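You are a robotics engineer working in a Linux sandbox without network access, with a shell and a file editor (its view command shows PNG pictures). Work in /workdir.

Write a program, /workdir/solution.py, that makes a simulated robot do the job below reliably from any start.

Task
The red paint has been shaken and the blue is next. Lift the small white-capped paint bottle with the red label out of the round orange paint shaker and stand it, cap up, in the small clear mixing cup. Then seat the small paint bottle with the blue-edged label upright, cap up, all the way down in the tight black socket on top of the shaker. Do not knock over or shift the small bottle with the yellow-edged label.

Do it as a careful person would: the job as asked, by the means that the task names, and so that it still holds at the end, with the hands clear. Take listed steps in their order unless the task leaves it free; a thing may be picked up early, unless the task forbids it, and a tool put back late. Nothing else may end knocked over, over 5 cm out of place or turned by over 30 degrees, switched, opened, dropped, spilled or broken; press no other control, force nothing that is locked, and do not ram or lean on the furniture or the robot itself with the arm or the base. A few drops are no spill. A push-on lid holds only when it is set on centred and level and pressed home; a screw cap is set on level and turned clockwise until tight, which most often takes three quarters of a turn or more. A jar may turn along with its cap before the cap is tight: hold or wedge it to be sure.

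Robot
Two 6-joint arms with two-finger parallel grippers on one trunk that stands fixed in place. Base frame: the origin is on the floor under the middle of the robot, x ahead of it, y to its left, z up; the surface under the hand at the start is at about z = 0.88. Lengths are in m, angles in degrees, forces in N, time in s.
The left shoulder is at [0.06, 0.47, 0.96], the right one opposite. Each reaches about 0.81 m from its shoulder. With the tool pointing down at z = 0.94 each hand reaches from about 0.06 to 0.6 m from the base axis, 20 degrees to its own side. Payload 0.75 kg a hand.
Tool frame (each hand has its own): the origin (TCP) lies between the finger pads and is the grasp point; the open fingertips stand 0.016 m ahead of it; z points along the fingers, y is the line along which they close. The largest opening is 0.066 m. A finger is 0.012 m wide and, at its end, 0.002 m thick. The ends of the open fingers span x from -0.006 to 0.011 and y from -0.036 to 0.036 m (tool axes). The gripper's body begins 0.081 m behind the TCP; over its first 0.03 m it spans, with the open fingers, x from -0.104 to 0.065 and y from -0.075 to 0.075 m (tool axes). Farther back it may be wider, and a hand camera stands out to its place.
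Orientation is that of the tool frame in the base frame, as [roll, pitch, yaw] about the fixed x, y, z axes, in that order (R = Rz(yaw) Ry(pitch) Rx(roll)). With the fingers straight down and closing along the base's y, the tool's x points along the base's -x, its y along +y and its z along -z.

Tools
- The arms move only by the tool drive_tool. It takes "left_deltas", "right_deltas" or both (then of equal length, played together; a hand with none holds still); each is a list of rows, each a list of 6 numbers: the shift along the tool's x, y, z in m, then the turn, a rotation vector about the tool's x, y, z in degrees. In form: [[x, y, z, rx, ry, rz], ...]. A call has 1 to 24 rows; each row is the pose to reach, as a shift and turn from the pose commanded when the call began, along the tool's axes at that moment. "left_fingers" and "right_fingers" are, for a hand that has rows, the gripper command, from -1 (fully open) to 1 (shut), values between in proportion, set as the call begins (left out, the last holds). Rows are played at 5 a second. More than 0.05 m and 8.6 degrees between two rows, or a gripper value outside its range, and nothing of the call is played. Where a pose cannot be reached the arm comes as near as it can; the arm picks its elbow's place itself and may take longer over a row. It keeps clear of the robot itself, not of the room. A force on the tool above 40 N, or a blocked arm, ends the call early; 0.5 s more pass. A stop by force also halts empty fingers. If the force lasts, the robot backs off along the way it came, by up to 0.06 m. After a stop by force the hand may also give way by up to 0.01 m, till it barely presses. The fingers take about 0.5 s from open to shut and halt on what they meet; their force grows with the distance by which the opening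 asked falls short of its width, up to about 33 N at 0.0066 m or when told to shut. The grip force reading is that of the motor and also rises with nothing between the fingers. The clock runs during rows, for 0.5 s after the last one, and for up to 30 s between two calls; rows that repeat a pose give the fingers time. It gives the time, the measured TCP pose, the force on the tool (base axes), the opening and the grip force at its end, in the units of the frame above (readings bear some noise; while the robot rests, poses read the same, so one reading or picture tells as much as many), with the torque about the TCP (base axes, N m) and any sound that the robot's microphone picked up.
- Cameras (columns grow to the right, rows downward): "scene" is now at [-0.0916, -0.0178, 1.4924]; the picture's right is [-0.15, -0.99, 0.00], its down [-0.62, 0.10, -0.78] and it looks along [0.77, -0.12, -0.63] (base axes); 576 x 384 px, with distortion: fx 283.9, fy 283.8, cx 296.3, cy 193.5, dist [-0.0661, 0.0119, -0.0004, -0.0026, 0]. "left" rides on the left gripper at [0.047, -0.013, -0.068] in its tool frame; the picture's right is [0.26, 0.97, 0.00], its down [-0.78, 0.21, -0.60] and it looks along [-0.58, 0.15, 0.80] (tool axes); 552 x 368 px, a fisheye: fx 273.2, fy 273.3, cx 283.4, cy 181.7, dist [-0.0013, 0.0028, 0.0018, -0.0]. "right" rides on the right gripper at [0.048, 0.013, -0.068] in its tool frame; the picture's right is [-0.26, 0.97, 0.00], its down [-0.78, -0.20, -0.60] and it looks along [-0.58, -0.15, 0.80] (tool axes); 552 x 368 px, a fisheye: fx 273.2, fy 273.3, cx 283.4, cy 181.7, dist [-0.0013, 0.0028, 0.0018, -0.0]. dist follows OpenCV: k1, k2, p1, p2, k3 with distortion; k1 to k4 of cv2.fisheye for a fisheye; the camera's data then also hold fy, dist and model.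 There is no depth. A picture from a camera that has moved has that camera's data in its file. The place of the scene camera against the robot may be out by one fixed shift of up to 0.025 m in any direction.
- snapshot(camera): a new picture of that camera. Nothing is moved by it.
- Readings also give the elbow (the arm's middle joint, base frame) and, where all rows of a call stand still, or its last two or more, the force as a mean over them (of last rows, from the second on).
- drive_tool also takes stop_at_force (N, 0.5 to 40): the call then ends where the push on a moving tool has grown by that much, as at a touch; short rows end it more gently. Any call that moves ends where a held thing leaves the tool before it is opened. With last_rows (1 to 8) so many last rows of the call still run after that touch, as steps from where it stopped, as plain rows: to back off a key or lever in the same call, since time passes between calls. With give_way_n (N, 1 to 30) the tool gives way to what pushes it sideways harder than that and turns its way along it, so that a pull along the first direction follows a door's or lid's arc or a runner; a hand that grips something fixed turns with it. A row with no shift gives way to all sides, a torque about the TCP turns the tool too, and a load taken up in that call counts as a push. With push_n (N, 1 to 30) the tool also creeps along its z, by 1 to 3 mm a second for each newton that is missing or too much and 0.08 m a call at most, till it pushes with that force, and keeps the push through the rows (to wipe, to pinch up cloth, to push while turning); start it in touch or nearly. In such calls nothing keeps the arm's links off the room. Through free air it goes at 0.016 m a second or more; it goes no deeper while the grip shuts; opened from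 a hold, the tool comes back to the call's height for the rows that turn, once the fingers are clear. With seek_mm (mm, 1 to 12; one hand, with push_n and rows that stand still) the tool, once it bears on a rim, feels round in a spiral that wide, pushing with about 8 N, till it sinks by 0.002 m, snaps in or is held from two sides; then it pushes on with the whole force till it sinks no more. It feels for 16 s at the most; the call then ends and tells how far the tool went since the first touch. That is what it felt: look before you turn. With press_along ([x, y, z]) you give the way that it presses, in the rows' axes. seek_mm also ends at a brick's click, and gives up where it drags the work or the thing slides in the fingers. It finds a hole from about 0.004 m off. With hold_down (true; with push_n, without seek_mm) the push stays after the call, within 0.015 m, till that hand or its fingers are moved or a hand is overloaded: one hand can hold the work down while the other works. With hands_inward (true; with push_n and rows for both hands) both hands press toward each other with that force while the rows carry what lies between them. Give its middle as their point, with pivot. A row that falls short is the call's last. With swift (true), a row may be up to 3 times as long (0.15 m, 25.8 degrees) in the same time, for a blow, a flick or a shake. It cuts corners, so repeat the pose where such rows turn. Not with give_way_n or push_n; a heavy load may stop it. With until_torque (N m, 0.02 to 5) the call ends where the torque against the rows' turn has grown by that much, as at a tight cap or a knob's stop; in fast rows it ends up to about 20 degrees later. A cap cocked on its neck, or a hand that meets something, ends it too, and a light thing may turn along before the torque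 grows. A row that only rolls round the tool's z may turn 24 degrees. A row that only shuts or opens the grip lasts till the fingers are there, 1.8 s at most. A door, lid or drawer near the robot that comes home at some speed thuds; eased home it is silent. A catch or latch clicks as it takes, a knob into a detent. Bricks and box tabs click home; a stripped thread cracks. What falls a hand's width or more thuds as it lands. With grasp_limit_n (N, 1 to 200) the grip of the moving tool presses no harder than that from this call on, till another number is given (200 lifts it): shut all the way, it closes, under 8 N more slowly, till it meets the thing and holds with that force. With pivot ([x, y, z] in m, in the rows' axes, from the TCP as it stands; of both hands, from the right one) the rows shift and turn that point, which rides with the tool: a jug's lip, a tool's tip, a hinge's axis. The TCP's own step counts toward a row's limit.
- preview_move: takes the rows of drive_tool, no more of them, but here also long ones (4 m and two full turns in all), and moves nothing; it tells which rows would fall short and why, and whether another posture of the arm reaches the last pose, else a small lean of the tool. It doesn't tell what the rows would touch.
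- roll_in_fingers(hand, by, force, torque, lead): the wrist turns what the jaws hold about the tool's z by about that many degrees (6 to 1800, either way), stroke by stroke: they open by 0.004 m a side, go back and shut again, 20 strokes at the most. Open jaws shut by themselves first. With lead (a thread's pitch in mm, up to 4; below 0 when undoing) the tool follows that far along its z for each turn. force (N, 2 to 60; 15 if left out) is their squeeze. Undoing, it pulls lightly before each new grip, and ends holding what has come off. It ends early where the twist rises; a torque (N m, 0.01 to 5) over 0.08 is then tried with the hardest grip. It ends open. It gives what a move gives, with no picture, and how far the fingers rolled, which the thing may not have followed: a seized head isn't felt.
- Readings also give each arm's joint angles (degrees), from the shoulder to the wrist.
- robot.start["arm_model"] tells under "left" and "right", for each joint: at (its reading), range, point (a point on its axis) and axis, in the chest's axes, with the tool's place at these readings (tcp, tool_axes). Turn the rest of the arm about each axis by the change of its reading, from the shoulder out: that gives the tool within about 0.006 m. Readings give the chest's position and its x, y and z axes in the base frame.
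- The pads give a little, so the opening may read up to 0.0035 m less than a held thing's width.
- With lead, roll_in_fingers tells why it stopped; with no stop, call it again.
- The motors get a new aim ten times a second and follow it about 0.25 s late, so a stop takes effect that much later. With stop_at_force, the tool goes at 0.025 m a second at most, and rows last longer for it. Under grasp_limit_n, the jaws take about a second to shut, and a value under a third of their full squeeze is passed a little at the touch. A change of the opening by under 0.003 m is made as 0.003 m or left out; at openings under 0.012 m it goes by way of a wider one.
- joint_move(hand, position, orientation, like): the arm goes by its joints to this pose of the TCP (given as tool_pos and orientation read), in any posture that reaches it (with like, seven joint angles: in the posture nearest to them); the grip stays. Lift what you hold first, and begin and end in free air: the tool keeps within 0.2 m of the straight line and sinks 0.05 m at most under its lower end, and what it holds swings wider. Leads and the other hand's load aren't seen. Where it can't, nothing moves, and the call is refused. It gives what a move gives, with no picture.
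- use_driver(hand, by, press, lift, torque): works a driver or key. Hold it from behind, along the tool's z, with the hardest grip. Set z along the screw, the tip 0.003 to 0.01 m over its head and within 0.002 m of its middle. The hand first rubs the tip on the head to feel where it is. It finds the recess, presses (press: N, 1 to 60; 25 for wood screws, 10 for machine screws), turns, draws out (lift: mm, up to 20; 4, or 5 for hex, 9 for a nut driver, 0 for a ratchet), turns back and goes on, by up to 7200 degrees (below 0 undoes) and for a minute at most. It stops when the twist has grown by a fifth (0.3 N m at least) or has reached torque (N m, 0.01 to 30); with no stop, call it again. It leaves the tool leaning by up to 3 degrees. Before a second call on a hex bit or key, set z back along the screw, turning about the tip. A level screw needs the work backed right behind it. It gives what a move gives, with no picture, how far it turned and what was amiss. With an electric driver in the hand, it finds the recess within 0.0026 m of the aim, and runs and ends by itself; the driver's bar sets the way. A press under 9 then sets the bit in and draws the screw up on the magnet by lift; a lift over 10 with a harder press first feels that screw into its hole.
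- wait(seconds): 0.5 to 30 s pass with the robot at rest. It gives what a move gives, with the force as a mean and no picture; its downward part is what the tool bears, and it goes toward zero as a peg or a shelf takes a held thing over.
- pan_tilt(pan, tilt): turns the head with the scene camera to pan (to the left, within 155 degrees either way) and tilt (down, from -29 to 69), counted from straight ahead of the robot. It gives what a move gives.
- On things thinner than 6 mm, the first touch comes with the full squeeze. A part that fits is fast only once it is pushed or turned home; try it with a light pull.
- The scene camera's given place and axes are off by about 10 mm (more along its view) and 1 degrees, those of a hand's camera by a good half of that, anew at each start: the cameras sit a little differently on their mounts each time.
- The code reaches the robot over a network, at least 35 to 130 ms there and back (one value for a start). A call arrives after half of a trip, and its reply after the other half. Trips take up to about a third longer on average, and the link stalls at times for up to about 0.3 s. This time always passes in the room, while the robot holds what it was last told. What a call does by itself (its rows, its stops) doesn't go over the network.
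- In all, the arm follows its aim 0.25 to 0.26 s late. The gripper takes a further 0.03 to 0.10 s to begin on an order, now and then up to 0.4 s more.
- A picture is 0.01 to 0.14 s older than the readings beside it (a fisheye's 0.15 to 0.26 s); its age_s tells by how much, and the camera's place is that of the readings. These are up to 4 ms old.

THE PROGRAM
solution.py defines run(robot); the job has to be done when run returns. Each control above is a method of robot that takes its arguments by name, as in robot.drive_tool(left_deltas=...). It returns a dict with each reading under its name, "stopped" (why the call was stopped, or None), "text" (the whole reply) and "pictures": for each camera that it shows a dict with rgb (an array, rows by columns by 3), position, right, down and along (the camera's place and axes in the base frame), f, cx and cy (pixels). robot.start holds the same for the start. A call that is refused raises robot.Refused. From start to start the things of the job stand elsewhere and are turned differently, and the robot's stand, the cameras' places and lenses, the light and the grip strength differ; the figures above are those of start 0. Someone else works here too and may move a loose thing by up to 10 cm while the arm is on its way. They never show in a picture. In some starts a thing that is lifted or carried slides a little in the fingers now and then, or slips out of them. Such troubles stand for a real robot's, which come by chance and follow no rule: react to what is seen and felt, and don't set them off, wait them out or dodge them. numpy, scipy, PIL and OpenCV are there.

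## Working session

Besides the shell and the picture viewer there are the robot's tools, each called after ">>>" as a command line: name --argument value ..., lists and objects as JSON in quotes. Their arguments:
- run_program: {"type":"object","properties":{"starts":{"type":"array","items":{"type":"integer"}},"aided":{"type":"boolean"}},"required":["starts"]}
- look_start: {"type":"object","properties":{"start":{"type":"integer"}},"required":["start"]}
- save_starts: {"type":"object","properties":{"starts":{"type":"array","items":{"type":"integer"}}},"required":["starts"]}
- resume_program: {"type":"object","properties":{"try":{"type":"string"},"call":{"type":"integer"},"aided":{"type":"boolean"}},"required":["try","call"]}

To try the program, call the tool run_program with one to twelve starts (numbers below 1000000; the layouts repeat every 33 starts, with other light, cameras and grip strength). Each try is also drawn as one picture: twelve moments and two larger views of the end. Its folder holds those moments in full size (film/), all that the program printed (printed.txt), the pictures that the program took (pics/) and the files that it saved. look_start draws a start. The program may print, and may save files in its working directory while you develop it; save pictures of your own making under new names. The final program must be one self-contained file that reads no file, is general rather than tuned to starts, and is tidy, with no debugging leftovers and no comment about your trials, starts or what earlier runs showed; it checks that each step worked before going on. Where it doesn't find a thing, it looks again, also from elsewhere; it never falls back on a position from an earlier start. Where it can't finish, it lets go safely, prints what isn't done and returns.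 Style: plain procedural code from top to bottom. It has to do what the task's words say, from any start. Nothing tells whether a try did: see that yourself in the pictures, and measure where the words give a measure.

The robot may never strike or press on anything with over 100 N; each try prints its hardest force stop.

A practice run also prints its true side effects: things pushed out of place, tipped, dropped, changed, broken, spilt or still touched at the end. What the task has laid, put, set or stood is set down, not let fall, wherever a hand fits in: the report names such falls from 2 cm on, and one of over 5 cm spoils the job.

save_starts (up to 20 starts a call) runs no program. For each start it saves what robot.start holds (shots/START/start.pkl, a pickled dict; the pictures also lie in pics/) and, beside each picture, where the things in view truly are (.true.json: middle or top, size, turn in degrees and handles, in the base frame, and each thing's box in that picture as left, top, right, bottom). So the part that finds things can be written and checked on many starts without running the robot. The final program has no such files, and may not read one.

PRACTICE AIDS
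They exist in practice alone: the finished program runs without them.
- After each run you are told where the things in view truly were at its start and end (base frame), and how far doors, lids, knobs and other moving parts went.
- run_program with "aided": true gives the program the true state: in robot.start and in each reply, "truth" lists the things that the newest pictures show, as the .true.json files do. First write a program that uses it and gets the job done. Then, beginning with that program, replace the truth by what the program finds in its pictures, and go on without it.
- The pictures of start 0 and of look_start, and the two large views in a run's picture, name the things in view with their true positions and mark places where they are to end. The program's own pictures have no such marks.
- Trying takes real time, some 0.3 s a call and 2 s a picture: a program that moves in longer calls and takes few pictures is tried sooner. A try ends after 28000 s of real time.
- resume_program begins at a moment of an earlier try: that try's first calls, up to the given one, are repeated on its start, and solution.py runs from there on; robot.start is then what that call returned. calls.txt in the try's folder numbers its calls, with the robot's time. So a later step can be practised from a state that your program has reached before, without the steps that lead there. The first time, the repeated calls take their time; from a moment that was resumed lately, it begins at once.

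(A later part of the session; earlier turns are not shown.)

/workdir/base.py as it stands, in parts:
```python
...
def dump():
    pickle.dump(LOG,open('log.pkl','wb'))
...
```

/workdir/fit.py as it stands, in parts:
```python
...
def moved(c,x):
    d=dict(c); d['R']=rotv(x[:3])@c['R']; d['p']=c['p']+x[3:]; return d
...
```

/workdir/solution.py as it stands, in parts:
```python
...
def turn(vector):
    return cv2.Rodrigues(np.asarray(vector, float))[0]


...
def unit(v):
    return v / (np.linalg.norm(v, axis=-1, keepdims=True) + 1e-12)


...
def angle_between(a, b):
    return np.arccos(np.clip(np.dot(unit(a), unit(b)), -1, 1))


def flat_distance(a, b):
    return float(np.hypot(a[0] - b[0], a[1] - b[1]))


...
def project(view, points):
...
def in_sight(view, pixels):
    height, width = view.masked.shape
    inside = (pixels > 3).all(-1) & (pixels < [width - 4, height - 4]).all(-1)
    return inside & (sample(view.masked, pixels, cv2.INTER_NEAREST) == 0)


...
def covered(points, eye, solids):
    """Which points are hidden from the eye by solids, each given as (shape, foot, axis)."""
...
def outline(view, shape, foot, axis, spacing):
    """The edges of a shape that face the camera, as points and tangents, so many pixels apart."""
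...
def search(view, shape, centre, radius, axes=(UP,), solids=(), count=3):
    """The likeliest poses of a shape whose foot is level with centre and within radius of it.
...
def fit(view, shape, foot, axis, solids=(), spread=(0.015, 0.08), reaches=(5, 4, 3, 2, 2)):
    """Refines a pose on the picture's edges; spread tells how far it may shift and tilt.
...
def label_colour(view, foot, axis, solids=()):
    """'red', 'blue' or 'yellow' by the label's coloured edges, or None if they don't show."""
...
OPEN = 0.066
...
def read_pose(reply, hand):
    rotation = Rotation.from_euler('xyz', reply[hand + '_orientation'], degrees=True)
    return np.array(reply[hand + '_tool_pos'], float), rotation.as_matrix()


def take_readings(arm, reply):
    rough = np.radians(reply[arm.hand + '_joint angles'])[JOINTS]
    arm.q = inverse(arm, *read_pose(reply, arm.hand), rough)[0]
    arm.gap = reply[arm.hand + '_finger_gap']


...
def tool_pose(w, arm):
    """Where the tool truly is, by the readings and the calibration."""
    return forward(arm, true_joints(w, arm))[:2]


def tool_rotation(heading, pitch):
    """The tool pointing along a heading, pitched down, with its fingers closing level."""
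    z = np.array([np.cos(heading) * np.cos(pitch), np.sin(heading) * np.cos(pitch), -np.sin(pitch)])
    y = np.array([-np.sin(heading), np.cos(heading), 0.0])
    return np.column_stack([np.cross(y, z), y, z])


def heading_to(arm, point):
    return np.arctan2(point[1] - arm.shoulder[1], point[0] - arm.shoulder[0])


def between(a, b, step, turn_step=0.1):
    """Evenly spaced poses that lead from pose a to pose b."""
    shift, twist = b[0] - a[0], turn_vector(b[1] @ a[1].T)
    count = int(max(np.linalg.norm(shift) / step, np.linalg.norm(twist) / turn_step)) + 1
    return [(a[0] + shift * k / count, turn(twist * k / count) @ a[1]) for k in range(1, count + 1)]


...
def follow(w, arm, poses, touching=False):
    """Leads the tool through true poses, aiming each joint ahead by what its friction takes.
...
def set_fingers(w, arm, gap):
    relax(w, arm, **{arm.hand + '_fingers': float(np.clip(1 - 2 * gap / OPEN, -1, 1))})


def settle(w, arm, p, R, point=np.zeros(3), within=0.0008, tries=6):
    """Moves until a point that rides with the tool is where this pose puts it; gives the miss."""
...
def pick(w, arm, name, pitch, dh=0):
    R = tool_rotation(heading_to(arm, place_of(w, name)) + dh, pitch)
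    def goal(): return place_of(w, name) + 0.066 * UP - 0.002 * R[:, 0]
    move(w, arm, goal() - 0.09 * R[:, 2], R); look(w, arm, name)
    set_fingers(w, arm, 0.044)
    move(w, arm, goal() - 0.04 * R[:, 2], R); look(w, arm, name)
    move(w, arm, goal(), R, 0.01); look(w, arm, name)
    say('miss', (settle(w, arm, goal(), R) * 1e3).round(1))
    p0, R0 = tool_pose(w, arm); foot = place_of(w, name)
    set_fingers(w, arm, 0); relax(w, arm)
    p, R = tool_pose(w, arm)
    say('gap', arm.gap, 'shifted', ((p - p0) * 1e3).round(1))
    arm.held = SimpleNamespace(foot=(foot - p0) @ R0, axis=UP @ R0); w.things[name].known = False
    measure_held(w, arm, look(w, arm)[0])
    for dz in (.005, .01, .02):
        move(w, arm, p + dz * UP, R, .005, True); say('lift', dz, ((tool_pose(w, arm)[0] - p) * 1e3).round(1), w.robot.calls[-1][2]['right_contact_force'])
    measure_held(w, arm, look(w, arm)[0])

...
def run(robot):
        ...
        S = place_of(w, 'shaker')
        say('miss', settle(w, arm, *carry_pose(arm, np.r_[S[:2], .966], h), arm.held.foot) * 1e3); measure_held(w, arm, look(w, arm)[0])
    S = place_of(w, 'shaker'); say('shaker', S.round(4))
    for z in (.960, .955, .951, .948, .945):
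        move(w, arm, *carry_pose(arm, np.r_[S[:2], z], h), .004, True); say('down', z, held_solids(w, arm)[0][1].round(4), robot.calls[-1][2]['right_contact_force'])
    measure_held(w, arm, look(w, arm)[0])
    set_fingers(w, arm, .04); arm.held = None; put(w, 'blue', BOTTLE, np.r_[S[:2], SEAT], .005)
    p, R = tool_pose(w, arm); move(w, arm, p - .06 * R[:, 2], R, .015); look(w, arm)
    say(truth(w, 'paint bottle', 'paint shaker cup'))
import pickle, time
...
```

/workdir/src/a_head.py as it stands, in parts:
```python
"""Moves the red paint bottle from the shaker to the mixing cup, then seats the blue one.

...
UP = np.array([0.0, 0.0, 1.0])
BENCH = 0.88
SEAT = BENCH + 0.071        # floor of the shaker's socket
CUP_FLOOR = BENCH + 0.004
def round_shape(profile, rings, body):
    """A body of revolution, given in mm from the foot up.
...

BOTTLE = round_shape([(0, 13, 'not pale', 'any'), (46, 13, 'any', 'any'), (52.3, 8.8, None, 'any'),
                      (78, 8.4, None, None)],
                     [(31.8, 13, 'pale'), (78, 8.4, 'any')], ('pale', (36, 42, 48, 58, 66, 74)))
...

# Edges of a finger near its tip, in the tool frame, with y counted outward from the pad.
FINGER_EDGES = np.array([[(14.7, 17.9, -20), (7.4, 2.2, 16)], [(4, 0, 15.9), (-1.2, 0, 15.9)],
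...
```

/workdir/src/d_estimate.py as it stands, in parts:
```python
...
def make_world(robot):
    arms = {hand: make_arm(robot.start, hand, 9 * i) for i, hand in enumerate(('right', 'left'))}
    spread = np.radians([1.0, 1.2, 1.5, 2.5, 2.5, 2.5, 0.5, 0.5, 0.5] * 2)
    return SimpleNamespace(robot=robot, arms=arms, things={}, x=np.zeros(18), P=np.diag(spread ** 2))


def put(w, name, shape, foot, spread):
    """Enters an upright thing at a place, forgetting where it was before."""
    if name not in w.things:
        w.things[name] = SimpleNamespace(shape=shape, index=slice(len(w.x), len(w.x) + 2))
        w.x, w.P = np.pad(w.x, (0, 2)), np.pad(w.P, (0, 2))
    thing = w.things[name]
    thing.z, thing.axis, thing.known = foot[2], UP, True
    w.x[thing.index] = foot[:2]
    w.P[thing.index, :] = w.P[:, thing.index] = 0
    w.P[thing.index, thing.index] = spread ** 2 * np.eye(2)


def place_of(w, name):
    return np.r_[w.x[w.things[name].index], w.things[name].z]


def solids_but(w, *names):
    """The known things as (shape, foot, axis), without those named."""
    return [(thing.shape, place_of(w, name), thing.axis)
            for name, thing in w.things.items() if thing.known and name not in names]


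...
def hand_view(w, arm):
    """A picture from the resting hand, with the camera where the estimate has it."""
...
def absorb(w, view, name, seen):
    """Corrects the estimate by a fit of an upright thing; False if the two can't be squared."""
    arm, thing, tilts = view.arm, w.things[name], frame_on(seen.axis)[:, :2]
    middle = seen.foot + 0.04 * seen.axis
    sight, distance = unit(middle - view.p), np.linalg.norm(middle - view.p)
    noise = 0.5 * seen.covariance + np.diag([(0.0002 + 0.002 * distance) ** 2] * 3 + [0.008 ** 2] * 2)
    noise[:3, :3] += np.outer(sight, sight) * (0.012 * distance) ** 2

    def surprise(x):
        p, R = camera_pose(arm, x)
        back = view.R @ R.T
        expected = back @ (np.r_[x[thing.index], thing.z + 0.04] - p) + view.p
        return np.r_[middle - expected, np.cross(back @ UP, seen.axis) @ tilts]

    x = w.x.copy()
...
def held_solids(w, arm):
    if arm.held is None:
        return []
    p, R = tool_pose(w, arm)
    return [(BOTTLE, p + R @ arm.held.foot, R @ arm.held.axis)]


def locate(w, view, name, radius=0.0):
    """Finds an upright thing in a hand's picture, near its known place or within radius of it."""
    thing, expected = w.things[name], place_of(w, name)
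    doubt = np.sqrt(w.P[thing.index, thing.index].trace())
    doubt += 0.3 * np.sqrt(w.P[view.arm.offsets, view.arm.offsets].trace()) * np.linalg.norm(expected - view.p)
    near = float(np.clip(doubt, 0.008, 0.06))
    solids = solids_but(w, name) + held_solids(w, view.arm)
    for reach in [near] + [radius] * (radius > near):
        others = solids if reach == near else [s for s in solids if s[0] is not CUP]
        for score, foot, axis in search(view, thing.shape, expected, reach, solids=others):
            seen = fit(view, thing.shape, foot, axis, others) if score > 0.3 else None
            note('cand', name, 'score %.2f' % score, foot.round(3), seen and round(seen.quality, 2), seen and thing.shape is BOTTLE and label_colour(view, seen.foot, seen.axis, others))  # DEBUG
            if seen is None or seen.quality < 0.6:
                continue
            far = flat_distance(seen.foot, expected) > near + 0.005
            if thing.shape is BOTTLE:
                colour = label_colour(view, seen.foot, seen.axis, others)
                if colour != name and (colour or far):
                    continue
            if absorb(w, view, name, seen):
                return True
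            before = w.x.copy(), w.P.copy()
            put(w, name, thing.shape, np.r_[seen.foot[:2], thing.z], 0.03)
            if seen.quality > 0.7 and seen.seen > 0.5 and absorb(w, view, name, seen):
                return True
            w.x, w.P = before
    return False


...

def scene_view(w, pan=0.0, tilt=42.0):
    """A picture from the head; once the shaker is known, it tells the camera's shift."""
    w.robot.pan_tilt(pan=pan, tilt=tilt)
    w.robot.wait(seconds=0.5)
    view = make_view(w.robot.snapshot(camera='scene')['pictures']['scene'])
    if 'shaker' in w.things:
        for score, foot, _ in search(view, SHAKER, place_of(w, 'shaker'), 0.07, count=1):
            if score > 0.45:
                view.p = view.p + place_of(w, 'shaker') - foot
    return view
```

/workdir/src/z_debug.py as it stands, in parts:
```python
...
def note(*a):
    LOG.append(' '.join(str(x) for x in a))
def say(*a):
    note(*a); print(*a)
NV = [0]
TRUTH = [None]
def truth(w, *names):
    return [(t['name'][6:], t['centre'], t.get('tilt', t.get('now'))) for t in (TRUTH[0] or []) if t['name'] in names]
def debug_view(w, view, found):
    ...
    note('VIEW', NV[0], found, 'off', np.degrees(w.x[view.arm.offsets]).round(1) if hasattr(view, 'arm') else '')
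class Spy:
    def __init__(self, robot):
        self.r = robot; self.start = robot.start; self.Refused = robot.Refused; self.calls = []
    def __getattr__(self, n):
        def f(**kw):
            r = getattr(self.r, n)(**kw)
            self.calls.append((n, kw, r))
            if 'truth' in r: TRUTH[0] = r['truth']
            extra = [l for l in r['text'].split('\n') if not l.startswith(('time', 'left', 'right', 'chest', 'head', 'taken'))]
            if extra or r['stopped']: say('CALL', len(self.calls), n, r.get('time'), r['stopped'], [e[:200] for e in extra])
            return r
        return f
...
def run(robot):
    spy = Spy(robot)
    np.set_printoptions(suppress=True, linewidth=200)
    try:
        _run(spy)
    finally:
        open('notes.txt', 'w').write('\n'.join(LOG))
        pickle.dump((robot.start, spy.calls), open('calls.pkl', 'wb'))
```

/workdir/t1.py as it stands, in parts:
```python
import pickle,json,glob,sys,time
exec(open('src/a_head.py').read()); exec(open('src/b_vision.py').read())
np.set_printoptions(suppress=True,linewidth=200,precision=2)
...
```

View /workdir/v/m.png

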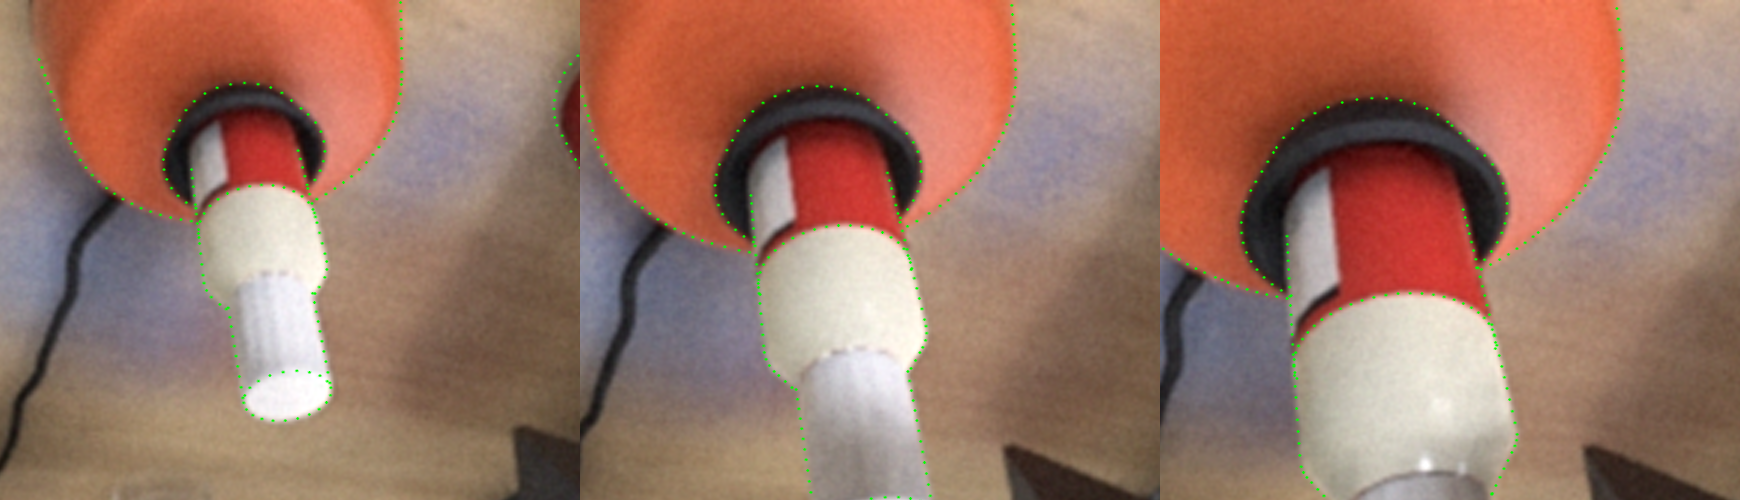

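```bash
cd /workdir/src; python3 - <<'E'
s=open('a_head.py').read()
a=s.index("BOTTLE = round_shape"); b=s.index("# Edges of a finger")
s=s[:a]+'''BOTTLE = round_shape([(0, 13, 'not pale', 'any'), (31.5, 13.15, None, 'any'), (45.6, 13.3, 'any', 'any'),
                      (52.4, 8.9, None, 'any'), (78, 8.5, None, None)],
                     [(31.5, 13.15, 'pale'), (78, 8.5, 'any')], ('pale', (36, 42, 48, 58, 66, 74)))
SHAKER = round_shape([(0, 56.6, 'dark', None), (4, 56.6, None, 'orange'), (46, 46.6, 'orange', 'orange'),
                      (53, 44.8, 'orange', 'orange'), (58.2, 40, 'orange', 'orange'), (60.9, 32, 'orange', None),
                      (62, 8, None, None), (66.5, 8, None, None), (66.6, 15.8, 'dark', 'dark'),
                      (77.3, 19.7, 'dark', 'dark'), (78.9, 17.6, 'dark', None)], [], ('orange', (15, 30, 45, 55)))
CUP = round_shape([(0, 20.2, 'any', 'any'), (50, 26.2, None, None)], [(50, 26.2, 'any')],
                  ('pale', (8, 18, 28, 38, 46)))
CAN = round_shape([(0, 33, 'any', 'any'), (148, 33.3, None, None), (178, 14, None, None), (197, 6, None, None)],
                  [], ('not wood', (20, 60, 100, 140, 160)))

'''+s[b:]
open('a_head.py','w').write(s)
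s=open('d_estimate.py').read()
a=s.index("def locate("); b=s.index("def scene_view")
s=s[:a]+'''def share_in_sight(view, shape, foot, axis, solids):
    points = outline(view, shape, foot, axis, 4)[0]
    return np.mean(in_sight(view, project(view, points)) & ~covered(points, view.p, solids))


def locate(w, view, name, radius):
    """Finds an upright thing in a hand's picture: at its known place, or within radius of it."""
    thing, expected, arm = w.things[name], place_of(w, name), view.arm
    doubt = np.sqrt(w.P[thing.index, thing.index].trace())
    doubt += 0.3 * np.sqrt(w.P[arm.offsets, arm.offsets].trace()) * np.linalg.norm(expected - view.p)
    near = float(np.clip(doubt, 0.008, 0.06))
    solids = [s for s in solids_but(w, name) if s[0] is not CUP or thing.z == CUP_FLOOR] + held_solids(w, arm)
    for score, foot, axis in search(view, thing.shape, expected, max(near, radius), solids=solids):
        seen = fit(view, thing.shape, foot, axis, solids) if score > 0.3 else None
        note('cand', name, radius, 'score %.2f' % score, foot.round(3), seen and round(seen.quality, 2), seen and thing.shape is BOTTLE and label_colour(view, seen.foot, seen.axis, solids))  # DEBUG
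        if seen is None or seen.quality < 0.6:
            continue
        if thing.shape is BOTTLE:
            colour = label_colour(view, seen.foot, seen.axis, solids)
            if colour != name and (colour or radius or not thing.named):
                continue
        if not absorb(w, view, name, seen):
            if seen.quality < 0.7 or seen.seen < 0.5:
                continue
            before = w.x.copy(), w.P.copy()
            forget_place(w, name, seen.foot, 0.03)
            if not absorb(w, view, name, seen):
                w.x, w.P = before
                continue
        thing.named = True
        return True
    return False


def look(w, arm, wanted=None):
    """Takes a picture and updates the upright things in it; gives the view and their names.

    The wanted thing, and any that should be in plain sight and isn't, is looked for as far
    off as someone may have moved it.
    """
    view = hand_view(w, arm)
    if view is None:
        return None, []
    debug_save(w, view)  # DEBUG
    names = sorted((n for n, thing in w.things.items() if thing.known and thing.axis is UP),
                   key=lambda n: n != 'shaker')
    found = [n for n in names if locate(w, view, n, 0.0)]
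    for name in names:
        thing = w.things[name]
        if name not in found and thing.shape is not CAN and thing.z == BENCH:
            solids = solids_but(w, name) + held_solids(w, arm)
            if name == wanted or share_in_sight(view, thing.shape, place_of(w, name), UP, solids) > 0.6:
                found += [name] * locate(w, view, name, 0.13)
    debug_view(w, view, found)  # DEBUG
    return view, found


'''+s[b:]
a=s.index("def put("); b=s.index("def place_of")
s=s[:a]+'''def forget_place(w, name, foot, spread):
    index = w.things[name].index
    w.x[index] = foot[:2]
    w.P[index, :] = w.P[:, index] = 0
    w.P[index, index] = spread ** 2 * np.eye(2)


def put(w, name, shape, foot, spread, axis=UP, named=False):
    """Enters a thing at a place, known to within spread; named: it is sure which thing it is."""
    if name not in w.things:
        w.things[name] = SimpleNamespace(shape=shape, index=slice(len(w.x), len(w.x) + 2))
        w.x, w.P = np.pad(w.x, (0, 2)), np.pad(w.P, (0, 2))
    thing = w.things[name]
    thing.z, thing.axis, thing.known, thing.named = foot[2], axis, True, named
    forget_place(w, name, foot, spread)


'''+s[b:]
s=s.replace("    noise[:3, :3] += np.outer","    noise[:3, :3] += np.eye(3) * 0.003 ** 2 * (thing.shape is CAN) + np.outer")
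open('d_estimate.py','w').write(s)
s=open('z_debug.py').read()
s=s.replace("class Spy","""SAVED = []
def debug_save(w, view):
    import copy
    SAVED.append(dict(pic=view.lens, hand=view.arm.hand, truth=TRUTH[0], w=copy.deepcopy(dict(x=w.x, P=w.P, arms={h: {k: v for k, v in vars(a).items() if k != 'held'} | dict(held=a.held and vars(a.held)) for h, a in w.arms.items()},
        things={n: dict(vars(t), shape=[k for k in ('BOTTLE', 'SHAKER', 'CUP', 'CAN') if globals()[k] is t.shape][0]) for n, t in w.things.items()}))))
class Spy""").replace("        pickle.dump((robot.start","        pickle.dump(SAVED, open('views.pkl', 'wb'))\n        pickle.dump((robot.start")
s=s.replace("def say(*a):\n    note(*a); print(*a)","def say(*a):\n    note('##', *a)")
open('z_debug.py','w').write(s)
E
cat > e_plan.py <<'E'
# ---------------------------------------------------------------- planning

GRIP_HEIGHT = 0.068         # where the fingers take the cap, above the bottle's foot
GRIP_POINT = np.array([0.002, 0.0, 0.0])        # the middle of the pads, in the tool frame
APPROACH_GAP = 0.042
WRIST_REACH = 0.597
# Balls (x, y, z, radius) round a finger, with y counted outward from its pad, and round the hand.
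FINGER_BALLS = np.array([(2, 2, 12, 5), (1, 5, 0, 9), (0, 9, -18, 15), (0, 14, -40, 22), (0, 16, -65, 26)]) / 1000
HAND_BALLS = np.array([(0, 50, -100, 32), (0, -50, -100, 32), (0, 0, -110, 40), (45, 0, -85, 26),
                       (-50, 0, -98, 30), (-82, 0, -98, 26), (0, 0, -150, 50), (0, 0, -200, 50)]) / 1000


def clearance(p, R, gap, solids, held=None):
    """How near the hand, and the bottle that it holds, come to the bench and the solids."""
    finger = FINGER_BALLS + [0, gap / 2, 0, 0]
    balls = [finger, finger * [1, -1, 1, 1], HAND_BALLS]
    if held is not None:
        balls += [np.r_[held.foot + z * held.axis, 0.014][None] for z in (0.01, 0.025, 0.04)]
    balls = np.vstack(balls)
    centres, radii = balls[:, :3] @ R.T + p, balls[:, 3]
    least = (centres[:, 2] - radii).min() - BENCH
    for shape, foot, axis in solids:
        levels = np.linspace(0, shape.profile[-1, 0], 25)
        height = (centres - foot) @ axis
        aside = np.linalg.norm(centres - foot - height[:, None] * axis, axis=1)
        apart = np.hypot(np.maximum(aside[:, None] - np.interp(levels, *shape.profile.T), 0), height[:, None] - levels)
        least = min(least, (apart.min(1) - radii).min())
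    return least


def reachable(arm, p, R):
    """Whether the arm gets to a pose with its elbow and wrist bent the usual way."""
    wrist = p - 0.2 * R[:, 2] - arm.shoulder
    span, level = np.linalg.norm(wrist), np.hypot(wrist[0], wrist[1])
    if span > WRIST_REACH or level < 0.12:
        return False
    slope = np.arctan2(wrist[2], level) - np.arccos(span / 0.606)
    forearm = np.r_[wrist[:2] / level * np.cos(slope), np.sin(slope)]
    downward = np.r_[wrist[:2] / level * np.sin(slope), -np.cos(slope)]
    return R[:, 2] @ downward > 0.15 and R[:, 2] @ forearm > -0.4


def travel(w, arm, p, R, ignore=()):
    """Goes to a pose by the shortest way that keeps clear, if need be raised or drawn back."""
    start, solids = tool_pose(w, arm), solids_but(w, *ignore)

    def room(poses):
        return min(clearance(*pose, arm.gap, solids, arm.held) for pose in poses)

    wanted = min(0.025, room([start, (p, R)]) - 0.002)
    ways = []
    for back in (0, 0.04, 0.08, 0.13):
        for rise in (0, 0.03, 0.06, 0.10):
            shift = np.array([-back, 0, rise])
            first, second = (start[0] + shift, start[1]), (p + shift, R)
            ways += [[first], [second], [first, second]] if back or rise else [[]]
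    ways = [[start] + way + [(p, R)] for way in ways]
    ways.sort(key=lambda way: sum(np.linalg.norm(a[0] - b[0]) for a, b in zip(way, way[1:])))
    best, most = None, min(0.004, wanted)
    for way in ways:
        poses = [pose for a, b in zip(way, way[1:]) for pose in between(a, b, 0.025)]
        if all(reachable(arm, *pose) for pose in poses[3:-1]) and room(poses) >= most:
            best, most = poses, room(poses)
            if most >= wanted:
                break
    if best is None:
        raise Trouble('no free way for the %s arm' % arm.hand)
    note('travel', arm.hand, p.round(3), 'room %.3f' % most, len(best))  # DEBUG
    go(w, arm, best)


def go(w, arm, poses, touching=False):
    """Follows poses and makes sure that nothing was hit and that a held bottle is still there."""
    stopped = follow(w, arm, poses, touching)
    if arm.held is not None and arm.gap < 0.008:
        raise Trouble('the bottle slipped out of the fingers')
    if stopped:
        raise Trouble('the arm was stopped: %s' % stopped)


def go_straight(w, arm, p, R, step=0.02, touching=False):
    go(w, arm, between(tool_pose(w, arm), (p, R), step), touching)


def hand_pose(grip, foot, heading, axis=UP):
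    """The tool's pose that puts a bottle held with this grip on a foot, along an axis."""
    R = tool_rotation(heading, np.arcsin(-grip.axis[2]))
    for a, b in ((R @ grip.axis, UP), (UP, axis)):
        R = turn(unit(np.cross(a, b)) * angle_between(a, b)) @ R
    return foot - R @ grip.foot, R


def grip_at(pitch):
    """The usual grip on a cap, with the tool pitched down by so much against the bottle."""
    axis = UP @ tool_rotation(0, pitch)
    return SimpleNamespace(foot=GRIP_POINT - GRIP_HEIGHT * axis, axis=axis)


def best_heading(w, arm, grip, foot, rise, ignore, axis=UP):
    """The cheapest heading to take or leave a bottle at a foot and lift it by rise: (cost, heading)."""
    solids, best = solids_but(w, *ignore), (np.inf, None)
    for swing in np.radians([0, -10, 10, -20, 20, -30, 30, -45, 45, -60, 60]):
        heading = heading_to(arm, foot) + swing
        p, R = hand_pose(grip, foot, heading, axis)
        places = [p, p + rise * UP, p - 0.035 * R[:, 2], p - 0.07 * R[:, 2]]
        if all(reachable(arm, place, R) for place in places):
            room = min(clearance(place, R, APPROACH_GAP, solids) for place in places)
            cost = 6 * max(0, 1 - room / 0.028) ** 2 + (swing / 0.7) ** 2
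            if room > 0.005 and cost < best[0]:
                best = cost, heading
    return best


def plan_transfer(w, arm, name, goal, goal_rise, ignore):
    """The grip and the heading with which an arm best takes a bottle that is to go to goal, or None."""
    thing, best = w.things[name], (np.inf, None)
    for pitch in np.radians(np.arange(70, 29, -2.5)):
        grip = grip_at(pitch)
        there = best_heading(w, arm, grip, goal, goal_rise, (name,) + ignore)[0]
        if there < best[0]:
            here, heading = best_heading(w, arm, grip, place_of(w, name), 0.025, (name,), thing.axis)
            cost = here + there + ((pitch - np.radians(62)) / 0.3) ** 2
            if cost < best[0]:
                best = cost, (grip, heading)
    say('plan', arm.hand, name, 'cost %.1f' % best[0], best[1] and (np.degrees(np.arcsin(-best[1][0].axis[2])).round(), np.degrees(best[1][1] - heading_to(arm, place_of(w, name))).round()))  # DEBUG
    return best[1]


def viewpoint(w, arm, point, distance, swing=0.0, pitch=70):
    """A free pose from which the hand's camera has a point in the open part of its picture, or None."""
    solids = solids_but(w)
    for more in (0, 0.03, 0.06, 0.10, 0.15):
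        for steepness in range(pitch, 34, -7):
            R = tool_rotation(heading_to(arm, point) + swing, np.radians(steepness))
            p = point + R @ [0.012, 0, -distance - more]
            if reachable(arm, p, R) and clearance(p, R, OPEN, solids) > 0.03:
                return p, R
    return None


def park(w, arm):
    """Draws an empty hand back to its own side, pointing down."""
    side = np.sign(arm.shoulder[1])
    p, R = tool_pose(w, arm)
    if side * p[1] > 0.36 and side * p[1] < 0.5 and p[2] > 1.1:
        return
    R = tool_rotation(0, np.pi / 2)
    if side * p[1] < 0.36:
        travel(w, arm, np.array([0.24, side * max(side * p[1], 0.12), 1.16]), R)
    travel(w, arm, np.array([0.22, side * 0.41, 1.17]), R)


E
cat > f_task.py <<'E'
# ---------------------------------------------------------------- finding things

WORK_AREA = np.array([0.45, 0.0, BENCH])


def survey(w):
    """Finds the shaker with the head's camera, then the things round it with the right hand's."""
    arm = w.arms['right']
    for pan, tilt in ((0, 42), (-20, 48), (20, 48), (0, 30)):
        view = scene_view(w, pan, tilt)
        shakers = [foot for score, foot, _ in search(view, SHAKER, WORK_AREA, 0.45, count=1) if score > 0.5]
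        if shakers:
            break
        park(w, arm)
    else:
        raise Trouble('the shaker is nowhere to be seen')
    put(w, 'shaker', SHAKER, shakers[0], 0.03)
    put(w, 'red', BOTTLE, np.r_[shakers[0][:2], SEAT], 0.03)
    for i, (score, foot, _) in enumerate(search(view, CAN, shakers[0], 0.35, solids=solids_but(w), count=4)):
        seen = fit(view, CAN, foot, UP, solids_but(w)) if score > 0.45 else None
        note('can', score, foot, seen and seen.quality)  # DEBUG
        if seen and seen.quality > 0.5 and all(flat_distance(foot, s[1]) > 0.06 for s in solids_but(w)):
            put(w, 'can %d' % i, CAN, foot, 0.03)
    for score, foot, _ in search(view, CUP, shakers[0], 0.4, solids=solids_but(w), count=1):
        put(w, 'cup', CUP, foot, 0.03)
    middle = shakers[0] + [-0.04, 0, 0.04]
    for distance, swing, pitch in ((0.22, 0.0, 84), (0.18, -0.45, 70), (0.2, 0.35, 63), (0.26, 0, 70)):
        pose = viewpoint(w, arm, middle, distance, swing, pitch)
        if pose is not None:
            travel(w, arm, *pose)
            view, found = look(w, arm)
            if 'shaker' in found:
                name_bottles(w, view, place_of(w, 'shaker'), 0.25)
                w.surveyed += 1
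                if w.surveyed >= 2:
                    return
    if not w.surveyed:
        raise Trouble('the hand camera does not show the shaker')


def name_bottles(w, view, centre, radius):
    """Enters the bottles that stand on the bench in a hand's picture and weren't known."""
    solids = [s for s in solids_but(w) if s[0] is not CUP]
    for score, foot, axis in search(view, BOTTLE, np.r_[centre[:2], BENCH], radius, solids=solids, count=5):
        seen = fit(view, BOTTLE, foot, axis, solids) if score > 0.4 else None
        name = label_colour(view, seen.foot, seen.axis, solids) if seen and seen.quality > 0.65 else None
        note('name', round(score, 2), foot.round(3), seen and round(seen.quality, 2), name)  # DEBUG
        if name and not is_known(w, name):
            put(w, name, BOTTLE, foot, 0.03, named=True)
            w.things[name].known = absorb(w, view, name, seen)


def is_known(w, name):
    return name in w.things and w.things[name].known


def inspect(w, arm, point, name=None, swing=0.0, distance=0.15):
    """Looks at a place with an empty hand's camera; gives the view and the things found."""
    pose = viewpoint(w, arm, np.r_[point[:2], point[2] + 0.035], distance, swing)
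    if pose is None:
        return None, []
    travel(w, arm, *pose)
    return look(w, arm, name)


def find(w, arm, name):
    """Makes sure where a bottle or the cup is: at its last place, else wherever the head sees one."""
    shape = CUP if name == 'cup' else BOTTLE
    if is_known(w, name):
        for swing in (0.0, -0.5):
            if name in inspect(w, arm, place_of(w, name), name, swing)[1]:
                return
        w.things[name].known = False
    for pan, tilt in ((0, 45), (-22, 52), (22, 52)):
        park(w, arm)
        view = scene_view(w, pan, tilt)
        for score, foot, _ in search(view, shape, place_of(w, 'shaker'), 0.45, solids=solids_but(w), count=4):
            if score > 0.5 and all(flat_distance(foot, s[1]) > 0.025 for s in solids_but(w)):
                put(w, name, shape, foot, 0.015)
                if name in inspect(w, arm, foot, name)[1]:
                    return
                w.things[name].known = False
    raise Trouble('the %s is nowhere to be seen' % title(name))


def title(name):
    return name if name in ('cup', 'shaker') else name + ' bottle'


# ---------------------------------------------------------------- handling a bottle

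def check_grip(w, arm, view):
    """Measures how the held bottle sits in the fingers, as it may have slid or swung."""
    p, R = tool_pose(w, arm)
    held, best = arm.held, None
    solids = [s for s in solids_but(w) if s[0] is SHAKER and held.foot @ R[2] + p[2] < SEAT + 0.007]
    tries = [(0, 0)] + [(slide, swing) for swing in (0, -0.12, 0.12, -0.26, 0.26) for slide in (-0.004, 0.004, -0.009)]
    for slide, swing in tries:
        swung = turn([0, swing, 0])
        foot, axis = swung @ (held.foot + slide * held.axis), swung @ held.axis
        seen = fit(view, BOTTLE, p + R @ foot, R @ axis, solids, (0.004, 0.06), (8, 6, 4, 3, 2, 2))
        if seen and (best is None or seen.quality > best.quality + 0.02):
            best = seen
        if best and best.quality > 0.85:
            break
    if best is None or best.quality < 0.55:
        say('grip not seen', best and best.quality)  # DEBUG
        return False
    say('held', ((best.foot - p) @ R * 1e3).round(1), 'd', (((best.foot - p) @ R - held.foot) * 1e3).round(1), np.degrees(np.arcsin([-(best.axis @ R)[2], (best.axis @ R)[1]])).round(1), 'q %.2f' % best.quality, 'world', best.foot.round(4), np.degrees(best.axis[:2]).round(1), debug_tilt(best.foot))  # DEBUG
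    held.foot, held.axis = (best.foot - p) @ R, best.axis @ R
    return True


def pick(w, arm, name, grip, heading):
    """Takes a bottle by its cap, looking at it on the way, and lifts it a little."""
    thing, planned = w.things[name], place_of(w, name)

    def goal(short=0.0):
        p, R = hand_pose(grip, place_of(w, name), heading, thing.axis)
        return p - short * R[:, 2], R

    for short in (0.07, 0.035, 0.0):
        if short == 0.07:
            travel(w, arm, *goal(short))
            set_fingers(w, arm, APPROACH_GAP)
        else:
            go_straight(w, arm, *goal(short), 0.012)
        found = look(w, arm, name)[1]
        if name not in found and short or flat_distance(place_of(w, name), planned) > 0.015:
            raise Trouble('the %s is not where it was' % title(name))
    miss = settle(w, arm, *goal())
    p, R = tool_pose(w, arm)
    set_fingers(w, arm, 0.024)
    set_fingers(w, arm, 0.0)
    say('pick', name, 'miss', (miss * 1e3).round(1), 'gap', arm.gap, 'shifted', ((tool_pose(w, arm)[0] - p) * 1e3).round(1))  # DEBUG
    if not 0.011 < arm.gap < 0.021:
        raise Trouble('the fingers missed the cap of the %s' % title(name))
    arm.held = SimpleNamespace(name=name, foot=(place_of(w, name) - p) @ R, axis=thing.axis @ R)
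    thing.known = False
    p, R = tool_pose(w, arm)
    go_straight(w, arm, p + 0.024 * UP, R, 0.006, touching=True)
    if not check_grip(w, arm, look(w, arm)[0]):
        raise Trouble('the %s does not show in the fingers' % title(name))


def held_foot(w, arm):
    return held_solids(w, arm)[0][1]


def bring_over(w, arm, target, floor, rise):
    """Carries the held bottle to just over the cup or the shaker, looking at it on the way."""
    for _ in range(4):
        planned = place_of(w, target)
        heading = best_heading(w, arm, arm.held, np.r_[planned[:2], floor], rise, (target,))[1]
        if heading is None:
            raise Trouble('the %s is out of reach' % target)

        def over(shift=np.zeros(3)):
            return hand_pose(arm.held, np.r_[place_of(w, target)[:2], floor + rise] + shift, heading)

        travel(w, arm, *over(lookout(w, arm, over, target)))
        view, found = look(w, arm, target)
        check_grip(w, arm, view)
        if target not in found:
            spot_from_head(w, target)
        if target not in found or flat_distance(place_of(w, target), planned) > 0.015:
            continue
        travel(w, arm, *over(), ignore=(target,))
        for _ in range(2):
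            view, found = look(w, arm, target)
            check_grip(w, arm, view)
            if target not in found:
                spot_from_head(w, target)
            if flat_distance(place_of(w, target), planned) > 0.015:
                break
            miss = settle(w, arm, *over(), arm.held.foot)
            say('over', target, 'miss', (miss * 1e3).round(1), target in found)  # DEBUG
        else:
            return heading
    raise Trouble('the %s does not show in the pictures' % target)


def lookout(w, arm, over, target):
    """A shift from over the target to a free place from which it shows beside the held bottle."""
    R = over()[1]
    ahead, aside, solids = unit(R[:, 2] * [1, 1, 0]), unit(R[:, 1] * [1, 1, 0]), solids_but(w)
    back = 0.03 + 0.16 * max(0.0, 0.85 + R[2, 2]) + (0.0 if target == 'shaker' else 0.015)
    shifts = [-(back + more) * ahead + side * aside + rise * UP
              for rise in (0.008, 0.025, 0.045) for more in (0, 0.03) for side in (0.04, -0.04)]
    free = [(min(clearance(*over(shift), arm.gap, solids, arm.held), 0.016), -i)
            for i, shift in enumerate(shifts) if reachable(arm, *over(shift))]
    if not free:
        raise Trouble('no place to look at the %s from' % target)
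    return shifts[-max(free)[1]]


def spot_from_head(w, name):
    """Lets the head's camera tell whether the cup or the shaker has been moved."""
    view, thing = scene_view(w), w.things[name]
    solids = solids_but(w, name) + [s for arm in w.arms.values() for s in held_solids(w, arm)]
    for score, foot, _ in search(view, thing.shape, place_of(w, name), 0.15, solids=solids, count=1):
        say('head', name, round(score, 2), ((foot - place_of(w, name)) * 1e3).round())  # DEBUG
        if score > 0.7 and flat_distance(foot, place_of(w, name)) > 0.02:
            put(w, name, thing.shape, foot, 0.015)


def set_down(w, arm, foot, heading, press):
    """Lowers the held bottle onto a floor till that holds it up; press: how far it may give."""
    go_straight(w, arm, *hand_pose(arm.held, foot + 0.006 * UP, heading), 0.006)
    for depth in np.arange(-0.002, press + 0.0125, 0.002):
        go_straight(w, arm, *hand_pose(arm.held, foot - depth * UP, heading), 0.006, touching=True)
        above = held_foot(w, arm)[2] - foot[2]
        say('down', round(depth, 3), ((held_foot(w, arm) - foot) * 1e3).round(1), w.robot.calls[-1][2][arm.hand + '_contact_force'], truth(w, 'paint shaker cup'))  # DEBUG
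        if above + depth > 0.003 and depth > press:
            break
    return above


def let_go(w, arm, floor):
    """Opens the fingers round the standing bottle and backs away."""
    put(w, arm.held.name, BOTTLE, np.r_[held_foot(w, arm)[:2], floor], 0.004, named=True)
    arm.held = None
    set_fingers(w, arm, 0.024)
    set_fingers(w, arm, 0.036)
    p, R = tool_pose(w, arm)
    go_straight(w, arm, p - 0.06 * R[:, 2], R, 0.012)
    set_fingers(w, arm, OPEN)


def transfer(w, name, target, floor, rise, press):
    arm = w.arms['right']
    find(w, arm, target)
    find(w, arm, name)
    plan = plan_transfer(w, arm, name, np.r_[place_of(w, target)[:2], floor], rise, (target,))
    if plan is None:
        raise Trouble('no plan')
    pick(w, arm, name, *plan)
    heading = bring_over(w, arm, target, floor, rise)
    set_down(w, arm, np.r_[place_of(w, target)[:2], floor], heading, press)
    let_go(w, arm, floor)
    look(w, arm)
    say('placed', name, truth(w, 'paint bottle'))  # DEBUG
    inspect(w, arm, place_of(w, name), name, 0.5, 0.11)


def run(robot):
    w = make_world(robot)
    w.surveyed = 0
    for arm in w.arms.values():
        robot.joint_move(hand=arm.hand, position=robot.start[arm.hand + '_tool_pos'],
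                         orientation=robot.start[arm.hand + '_orientation'], like=robot.start[arm.hand + '_joint angles'])
    park(w, w.arms['left'])
    if w.arms['right'].aim[0][1] < -0.4:
        park(w, w.arms['right'])
    survey(w)
    for job in (('red', 'cup', CUP_FLOOR, 0.058, 0.0), ('blue', 'shaker', SEAT, 0.017, 0.003)):
        for attempt in range(3):
            try:
                transfer(w, *job)
                break
            except Trouble as trouble:
                say('TROUBLE', trouble); print(trouble)
                arm = w.arms['right']
                if arm.held is not None:
                    robot.snapshot(camera='scene'); robot.snapshot(camera='right'); robot.wait(seconds=2); robot.snapshot(camera='scene')
                    return
                p, R = tool_pose(w, arm)
                set_fingers(w, arm, max(arm.gap, 0.036))
                go_straight(w, arm, p - 0.04 * R[:, 2], R)
                set_fingers(w, arm, OPEN)
E
cat >> a_head.py <<'E'
class Trouble(Exception):
    """A step did not work out."""


E
cat >> z_debug.py <<'E'
def debug_tilt(foot):
    b = [t for t in (TRUTH[0] or []) if t['name'] == 'paint bottle']
    if not b: return ''
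    t = min(b, key=lambda t: np.linalg.norm(np.array(t['centre']) - foot - [0, 0, .037]))
    return 'TRUE %s tilt %s' % (t['centre'], t['tilt'])
E
cd ..; cat > mk.sh <<'E'
cd /workdir; cat src/{a_head,b_vision,c_arm,d_estimate,e_plan,f_task,z_debug}.py > solution.py; python3 -c "exec(open('solution.py').read())"
E
bash mk.sh
```

```text
(no output)
```

>>> run_program --starts '[0,3]' --aided true

```text
start 0: the program ran to its end; ended at 121 s after 89 calls; force stops 0; side effects: none; picture: runs/006_start0/film.png
truly, at the start (base frame, m): paint bottle middle [0.48, -0.15, 0.988], turned 90.0 degrees; funnel cup top [0.346, -0.013, 0.884], turned -171.0 degrees; paint bottle middle [0.365, -0.15, 0.917], turned -90.0 degrees; vortex cup top [0.48, -0.15, 0.951], turned -90.0 degrees; paint bottle middle [0.365, -0.21, 0.917], turned -90.0 degrees; paint bottle cap middle [0.365, -0.21, 0.946], turned -90.0 degrees; paint bottle cap middle [0.365, -0.15, 0.946], turned -90.0 degrees; paint bottle cap middle [0.48, -0.15, 1.017], turned 90.0 degrees; soap mould pattern middle [0.39, -0.3, 0.891], turned -90.0 degrees; paint shaker cup middle [0.48, -0.15, 0.952], slid to -0.0 (shut 0.0, open 0.004); vacuum former power switch middle [0.431, -0.43, 0.93], turned to -9.0 degrees (shut -9.0, open 9.0); spray booth power switch middle [0.412, 0.205, 1.242], turned to -9.0 degrees (shut -9.0, open 9.0); paint shaker middle [0.48, -0.15, 0.911], turned -90.0 degrees; red paint can nozzle middle [0.45, 0.005, 1.07], slid to -0.0 (shut 0.0, open 0.003); desk sign blank middle [0.54, 0.4, 0.954], turned -90.0 degrees; vacuum former frame middle [0.525, -0.52, 0.999], slid to -0.0 (shut 0.0, open 0.195)
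truly, at the end (base frame, m): paint bottle middle [0.35, -0.012, 0.917], turned 102.0 degrees; funnel cup top [0.387, -0.001, 0.884], turned 180.0 degrees; paint bottle middle [0.365, -0.15, 0.917], turned -90.0 degrees; vortex cup top [0.48, -0.15, 0.951], turned -90.0 degrees; paint bottle middle [0.365, -0.21, 0.917], turned -90.0 degrees; paint bottle cap middle [0.365, -0.21, 0.946], turned -90.0 degrees; paint bottle cap middle [0.365, -0.15, 0.946], turned -90.0 degrees; spray booth power switch middle [0.412, 0.205, 1.242], turned to -9.0 degrees (shut -9.0, open 9.0); red paint can nozzle middle [0.45, 0.005, 1.07], slid to -0.0 (shut 0.0, open 0.003); paint bottle cap middle [0.35, -0.012, 0.946], turned 102.0 degrees; desk sign blank middle [0.54, 0.4, 0.954], turned -90.0 degrees; paint shaker cup middle [0.48, -0.15, 0.952], slid to -0.0 (shut 0.0, open 0.004); spray booth turntable middle [0.54, 0.4, 0.891], turned to 0.0 degrees (shut 0.0, open 360.0); soap mould pattern middle [0.39, -0.3, 0.891], turned -90.0 degrees; red paint can middle [0.45, 0.005, 0.97], turned -90.0 degrees; primer can nozzle middle [0.45, 0.09, 1.07], slid to -0.0 (shut 0.0, open 0.003)
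truly, parts that move: paint shaker cup slides from 0 (shut) to 4 (open) mm: -0 at the start, -0 to 0.5 on the way, -0 at the end; vacuum former power switch turns from -9 (shut) to 9 (open) degrees: -9 at the start, -9 to -9 on the way, -9 at the end; spray booth power switch turns from -9 (shut) to 9 (open) degrees: -9 at the start, -9 to -9 on the way, -9 at the end; red paint can nozzle slides from 0 (shut) to 3 (open) mm: -0 at the start, -0 to -0 on the way, -0 at the end; vacuum former frame slides from 0 (shut) to 195 (open) mm: -0 at the start, -0 to -0 on the way, -0 at the end; primer can nozzle slides from 0 (shut) to 3 (open) mm: -0 at the start, -0 to -0 on the way, -0 at the end; paint shaker drive slides from -3 (shut) to 3 (open) mm: 0 at the start, 0 to 0 on the way, 0 at the end; spray booth turntable turns from 0 (shut) to 360 (open) degrees: 0 at the start, 0 to 0 on the way, 0 at the end
no free way for the right arm
no free way for the right arm
no free way for the right arm

start 3: the program ran to its end; ended at 115 s after 89 calls; force stops 0; side effects: none; picture: runs/006_start3/film.png
truly, at the start (base frame, m): paint bottle middle [0.53, -0.05, 0.988], turned 90.0 degrees; funnel cup top [0.418, 0.109, 0.884], turned 53.0 degrees; paint bottle middle [0.415, -0.05, 0.917], turned -90.0 degrees; vortex cup top [0.53, -0.05, 0.951], turned -90.0 degrees; paint bottle middle [0.415, -0.11, 0.917], turned -90.0 degrees; red paint can nozzle middle [0.5, 0.105, 1.07], slid to -0.0 (shut 0.0, open 0.003); paint bottle cap middle [0.415, -0.11, 0.946], turned -90.0 degrees; paint bottle cap middle [0.415, -0.05, 0.946], turned -90.0 degrees; primer can nozzle middle [0.5, 0.19, 1.07], slid to -0.0 (shut 0.0, open 0.003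); mixing cup middle [0.418, 0.109, 0.905], turned 53.0 degrees; red paint can middle [0.5, 0.105, 0.97], turned -90.0 degrees; paint bottle cap middle [0.53, -0.05, 1.017], turned 90.0 degrees; primer can middle [0.5, 0.19, 0.97], turned -90.0 degrees; spray booth power switch middle [0.463, 0.305, 1.242], turned to -9.0 degrees (shut -9.0, open 9.0); soap mould pattern middle [0.44, -0.2, 0.891], turned -90.0 degrees; paint shaker cup middle [0.53, -0.05, 0.952], slid to -0.0 (shut 0.0, open 0.004)
truly, at the end (base frame, m): paint bottle middle [0.419, 0.11, 0.921], turned 97.0 degrees; funnel cup top [0.418, 0.109, 0.884], turned 53.0 degrees; paint bottle middle [0.415, -0.05, 0.917], turned -90.0 degrees; vortex cup top [0.53, -0.05, 0.951], turned -90.0 degrees; paint bottle middle [0.415, -0.11, 0.917], turned -90.0 degrees; spray booth power switch middle [0.463, 0.305, 1.242], turned to -9.0 degrees (shut -9.0, open 9.0); paint bottle cap middle [0.415, -0.11, 0.946], turned -90.0 degrees; paint bottle cap middle [0.415, -0.05, 0.946], turned -90.0 degrees; soap mould pattern middle [0.44, -0.2, 0.891], turned -90.0 degrees; primer can nozzle middle [0.5, 0.19, 1.07], slid to -0.0 (shut 0.0, open 0.003); red paint can nozzle middle [0.5, 0.105, 1.07], slid to -0.0 (shut 0.0, open 0.003); paint bottle cap middle [0.419, 0.11, 0.95], turned 97.0 degrees; paint shaker cup middle [0.53, -0.05, 0.952], slid to -0.0 (shut 0.0, open 0.004); vacuum former power switch middle [0.481, -0.33, 0.93], turned to -9.0 degrees (shut -9.0, open 9.0); primer can middle [0.5, 0.19, 0.97], turned -90.0 degrees; mixing cup middle [0.418, 0.109, 0.905], turned 53.0 degrees
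truly, parts that move: red paint can nozzle slides from 0 (shut) to 3 (open) mm: -0 at the start, -0 to -0 on the way, -0 at the end; primer can nozzle slides from 0 (shut) to 3 (open) mm: -0 at the start, -0 to -0 on the way, -0 at the end; spray booth power switch turns from -9 (shut) to 9 (open) degrees: -9 at the start, -9 to -9 on the way, -9 at the end; paint shaker cup slides from 0 (shut) to 4 (open) mm: -0 at the start, -0 to 0.1 on the way, -0 at the end; vacuum former power switch turns from -9 (shut) to 9 (open) degrees: -9 at the start, -9 to -9 on the way, -9 at the end; paint shaker drive slides from -3 (shut) to 3 (open) mm: -0 at the start, -0 to -0 on the way, -0 at the end
no free way for the right arm
no free way for the right arm
no free way for the right arm
```

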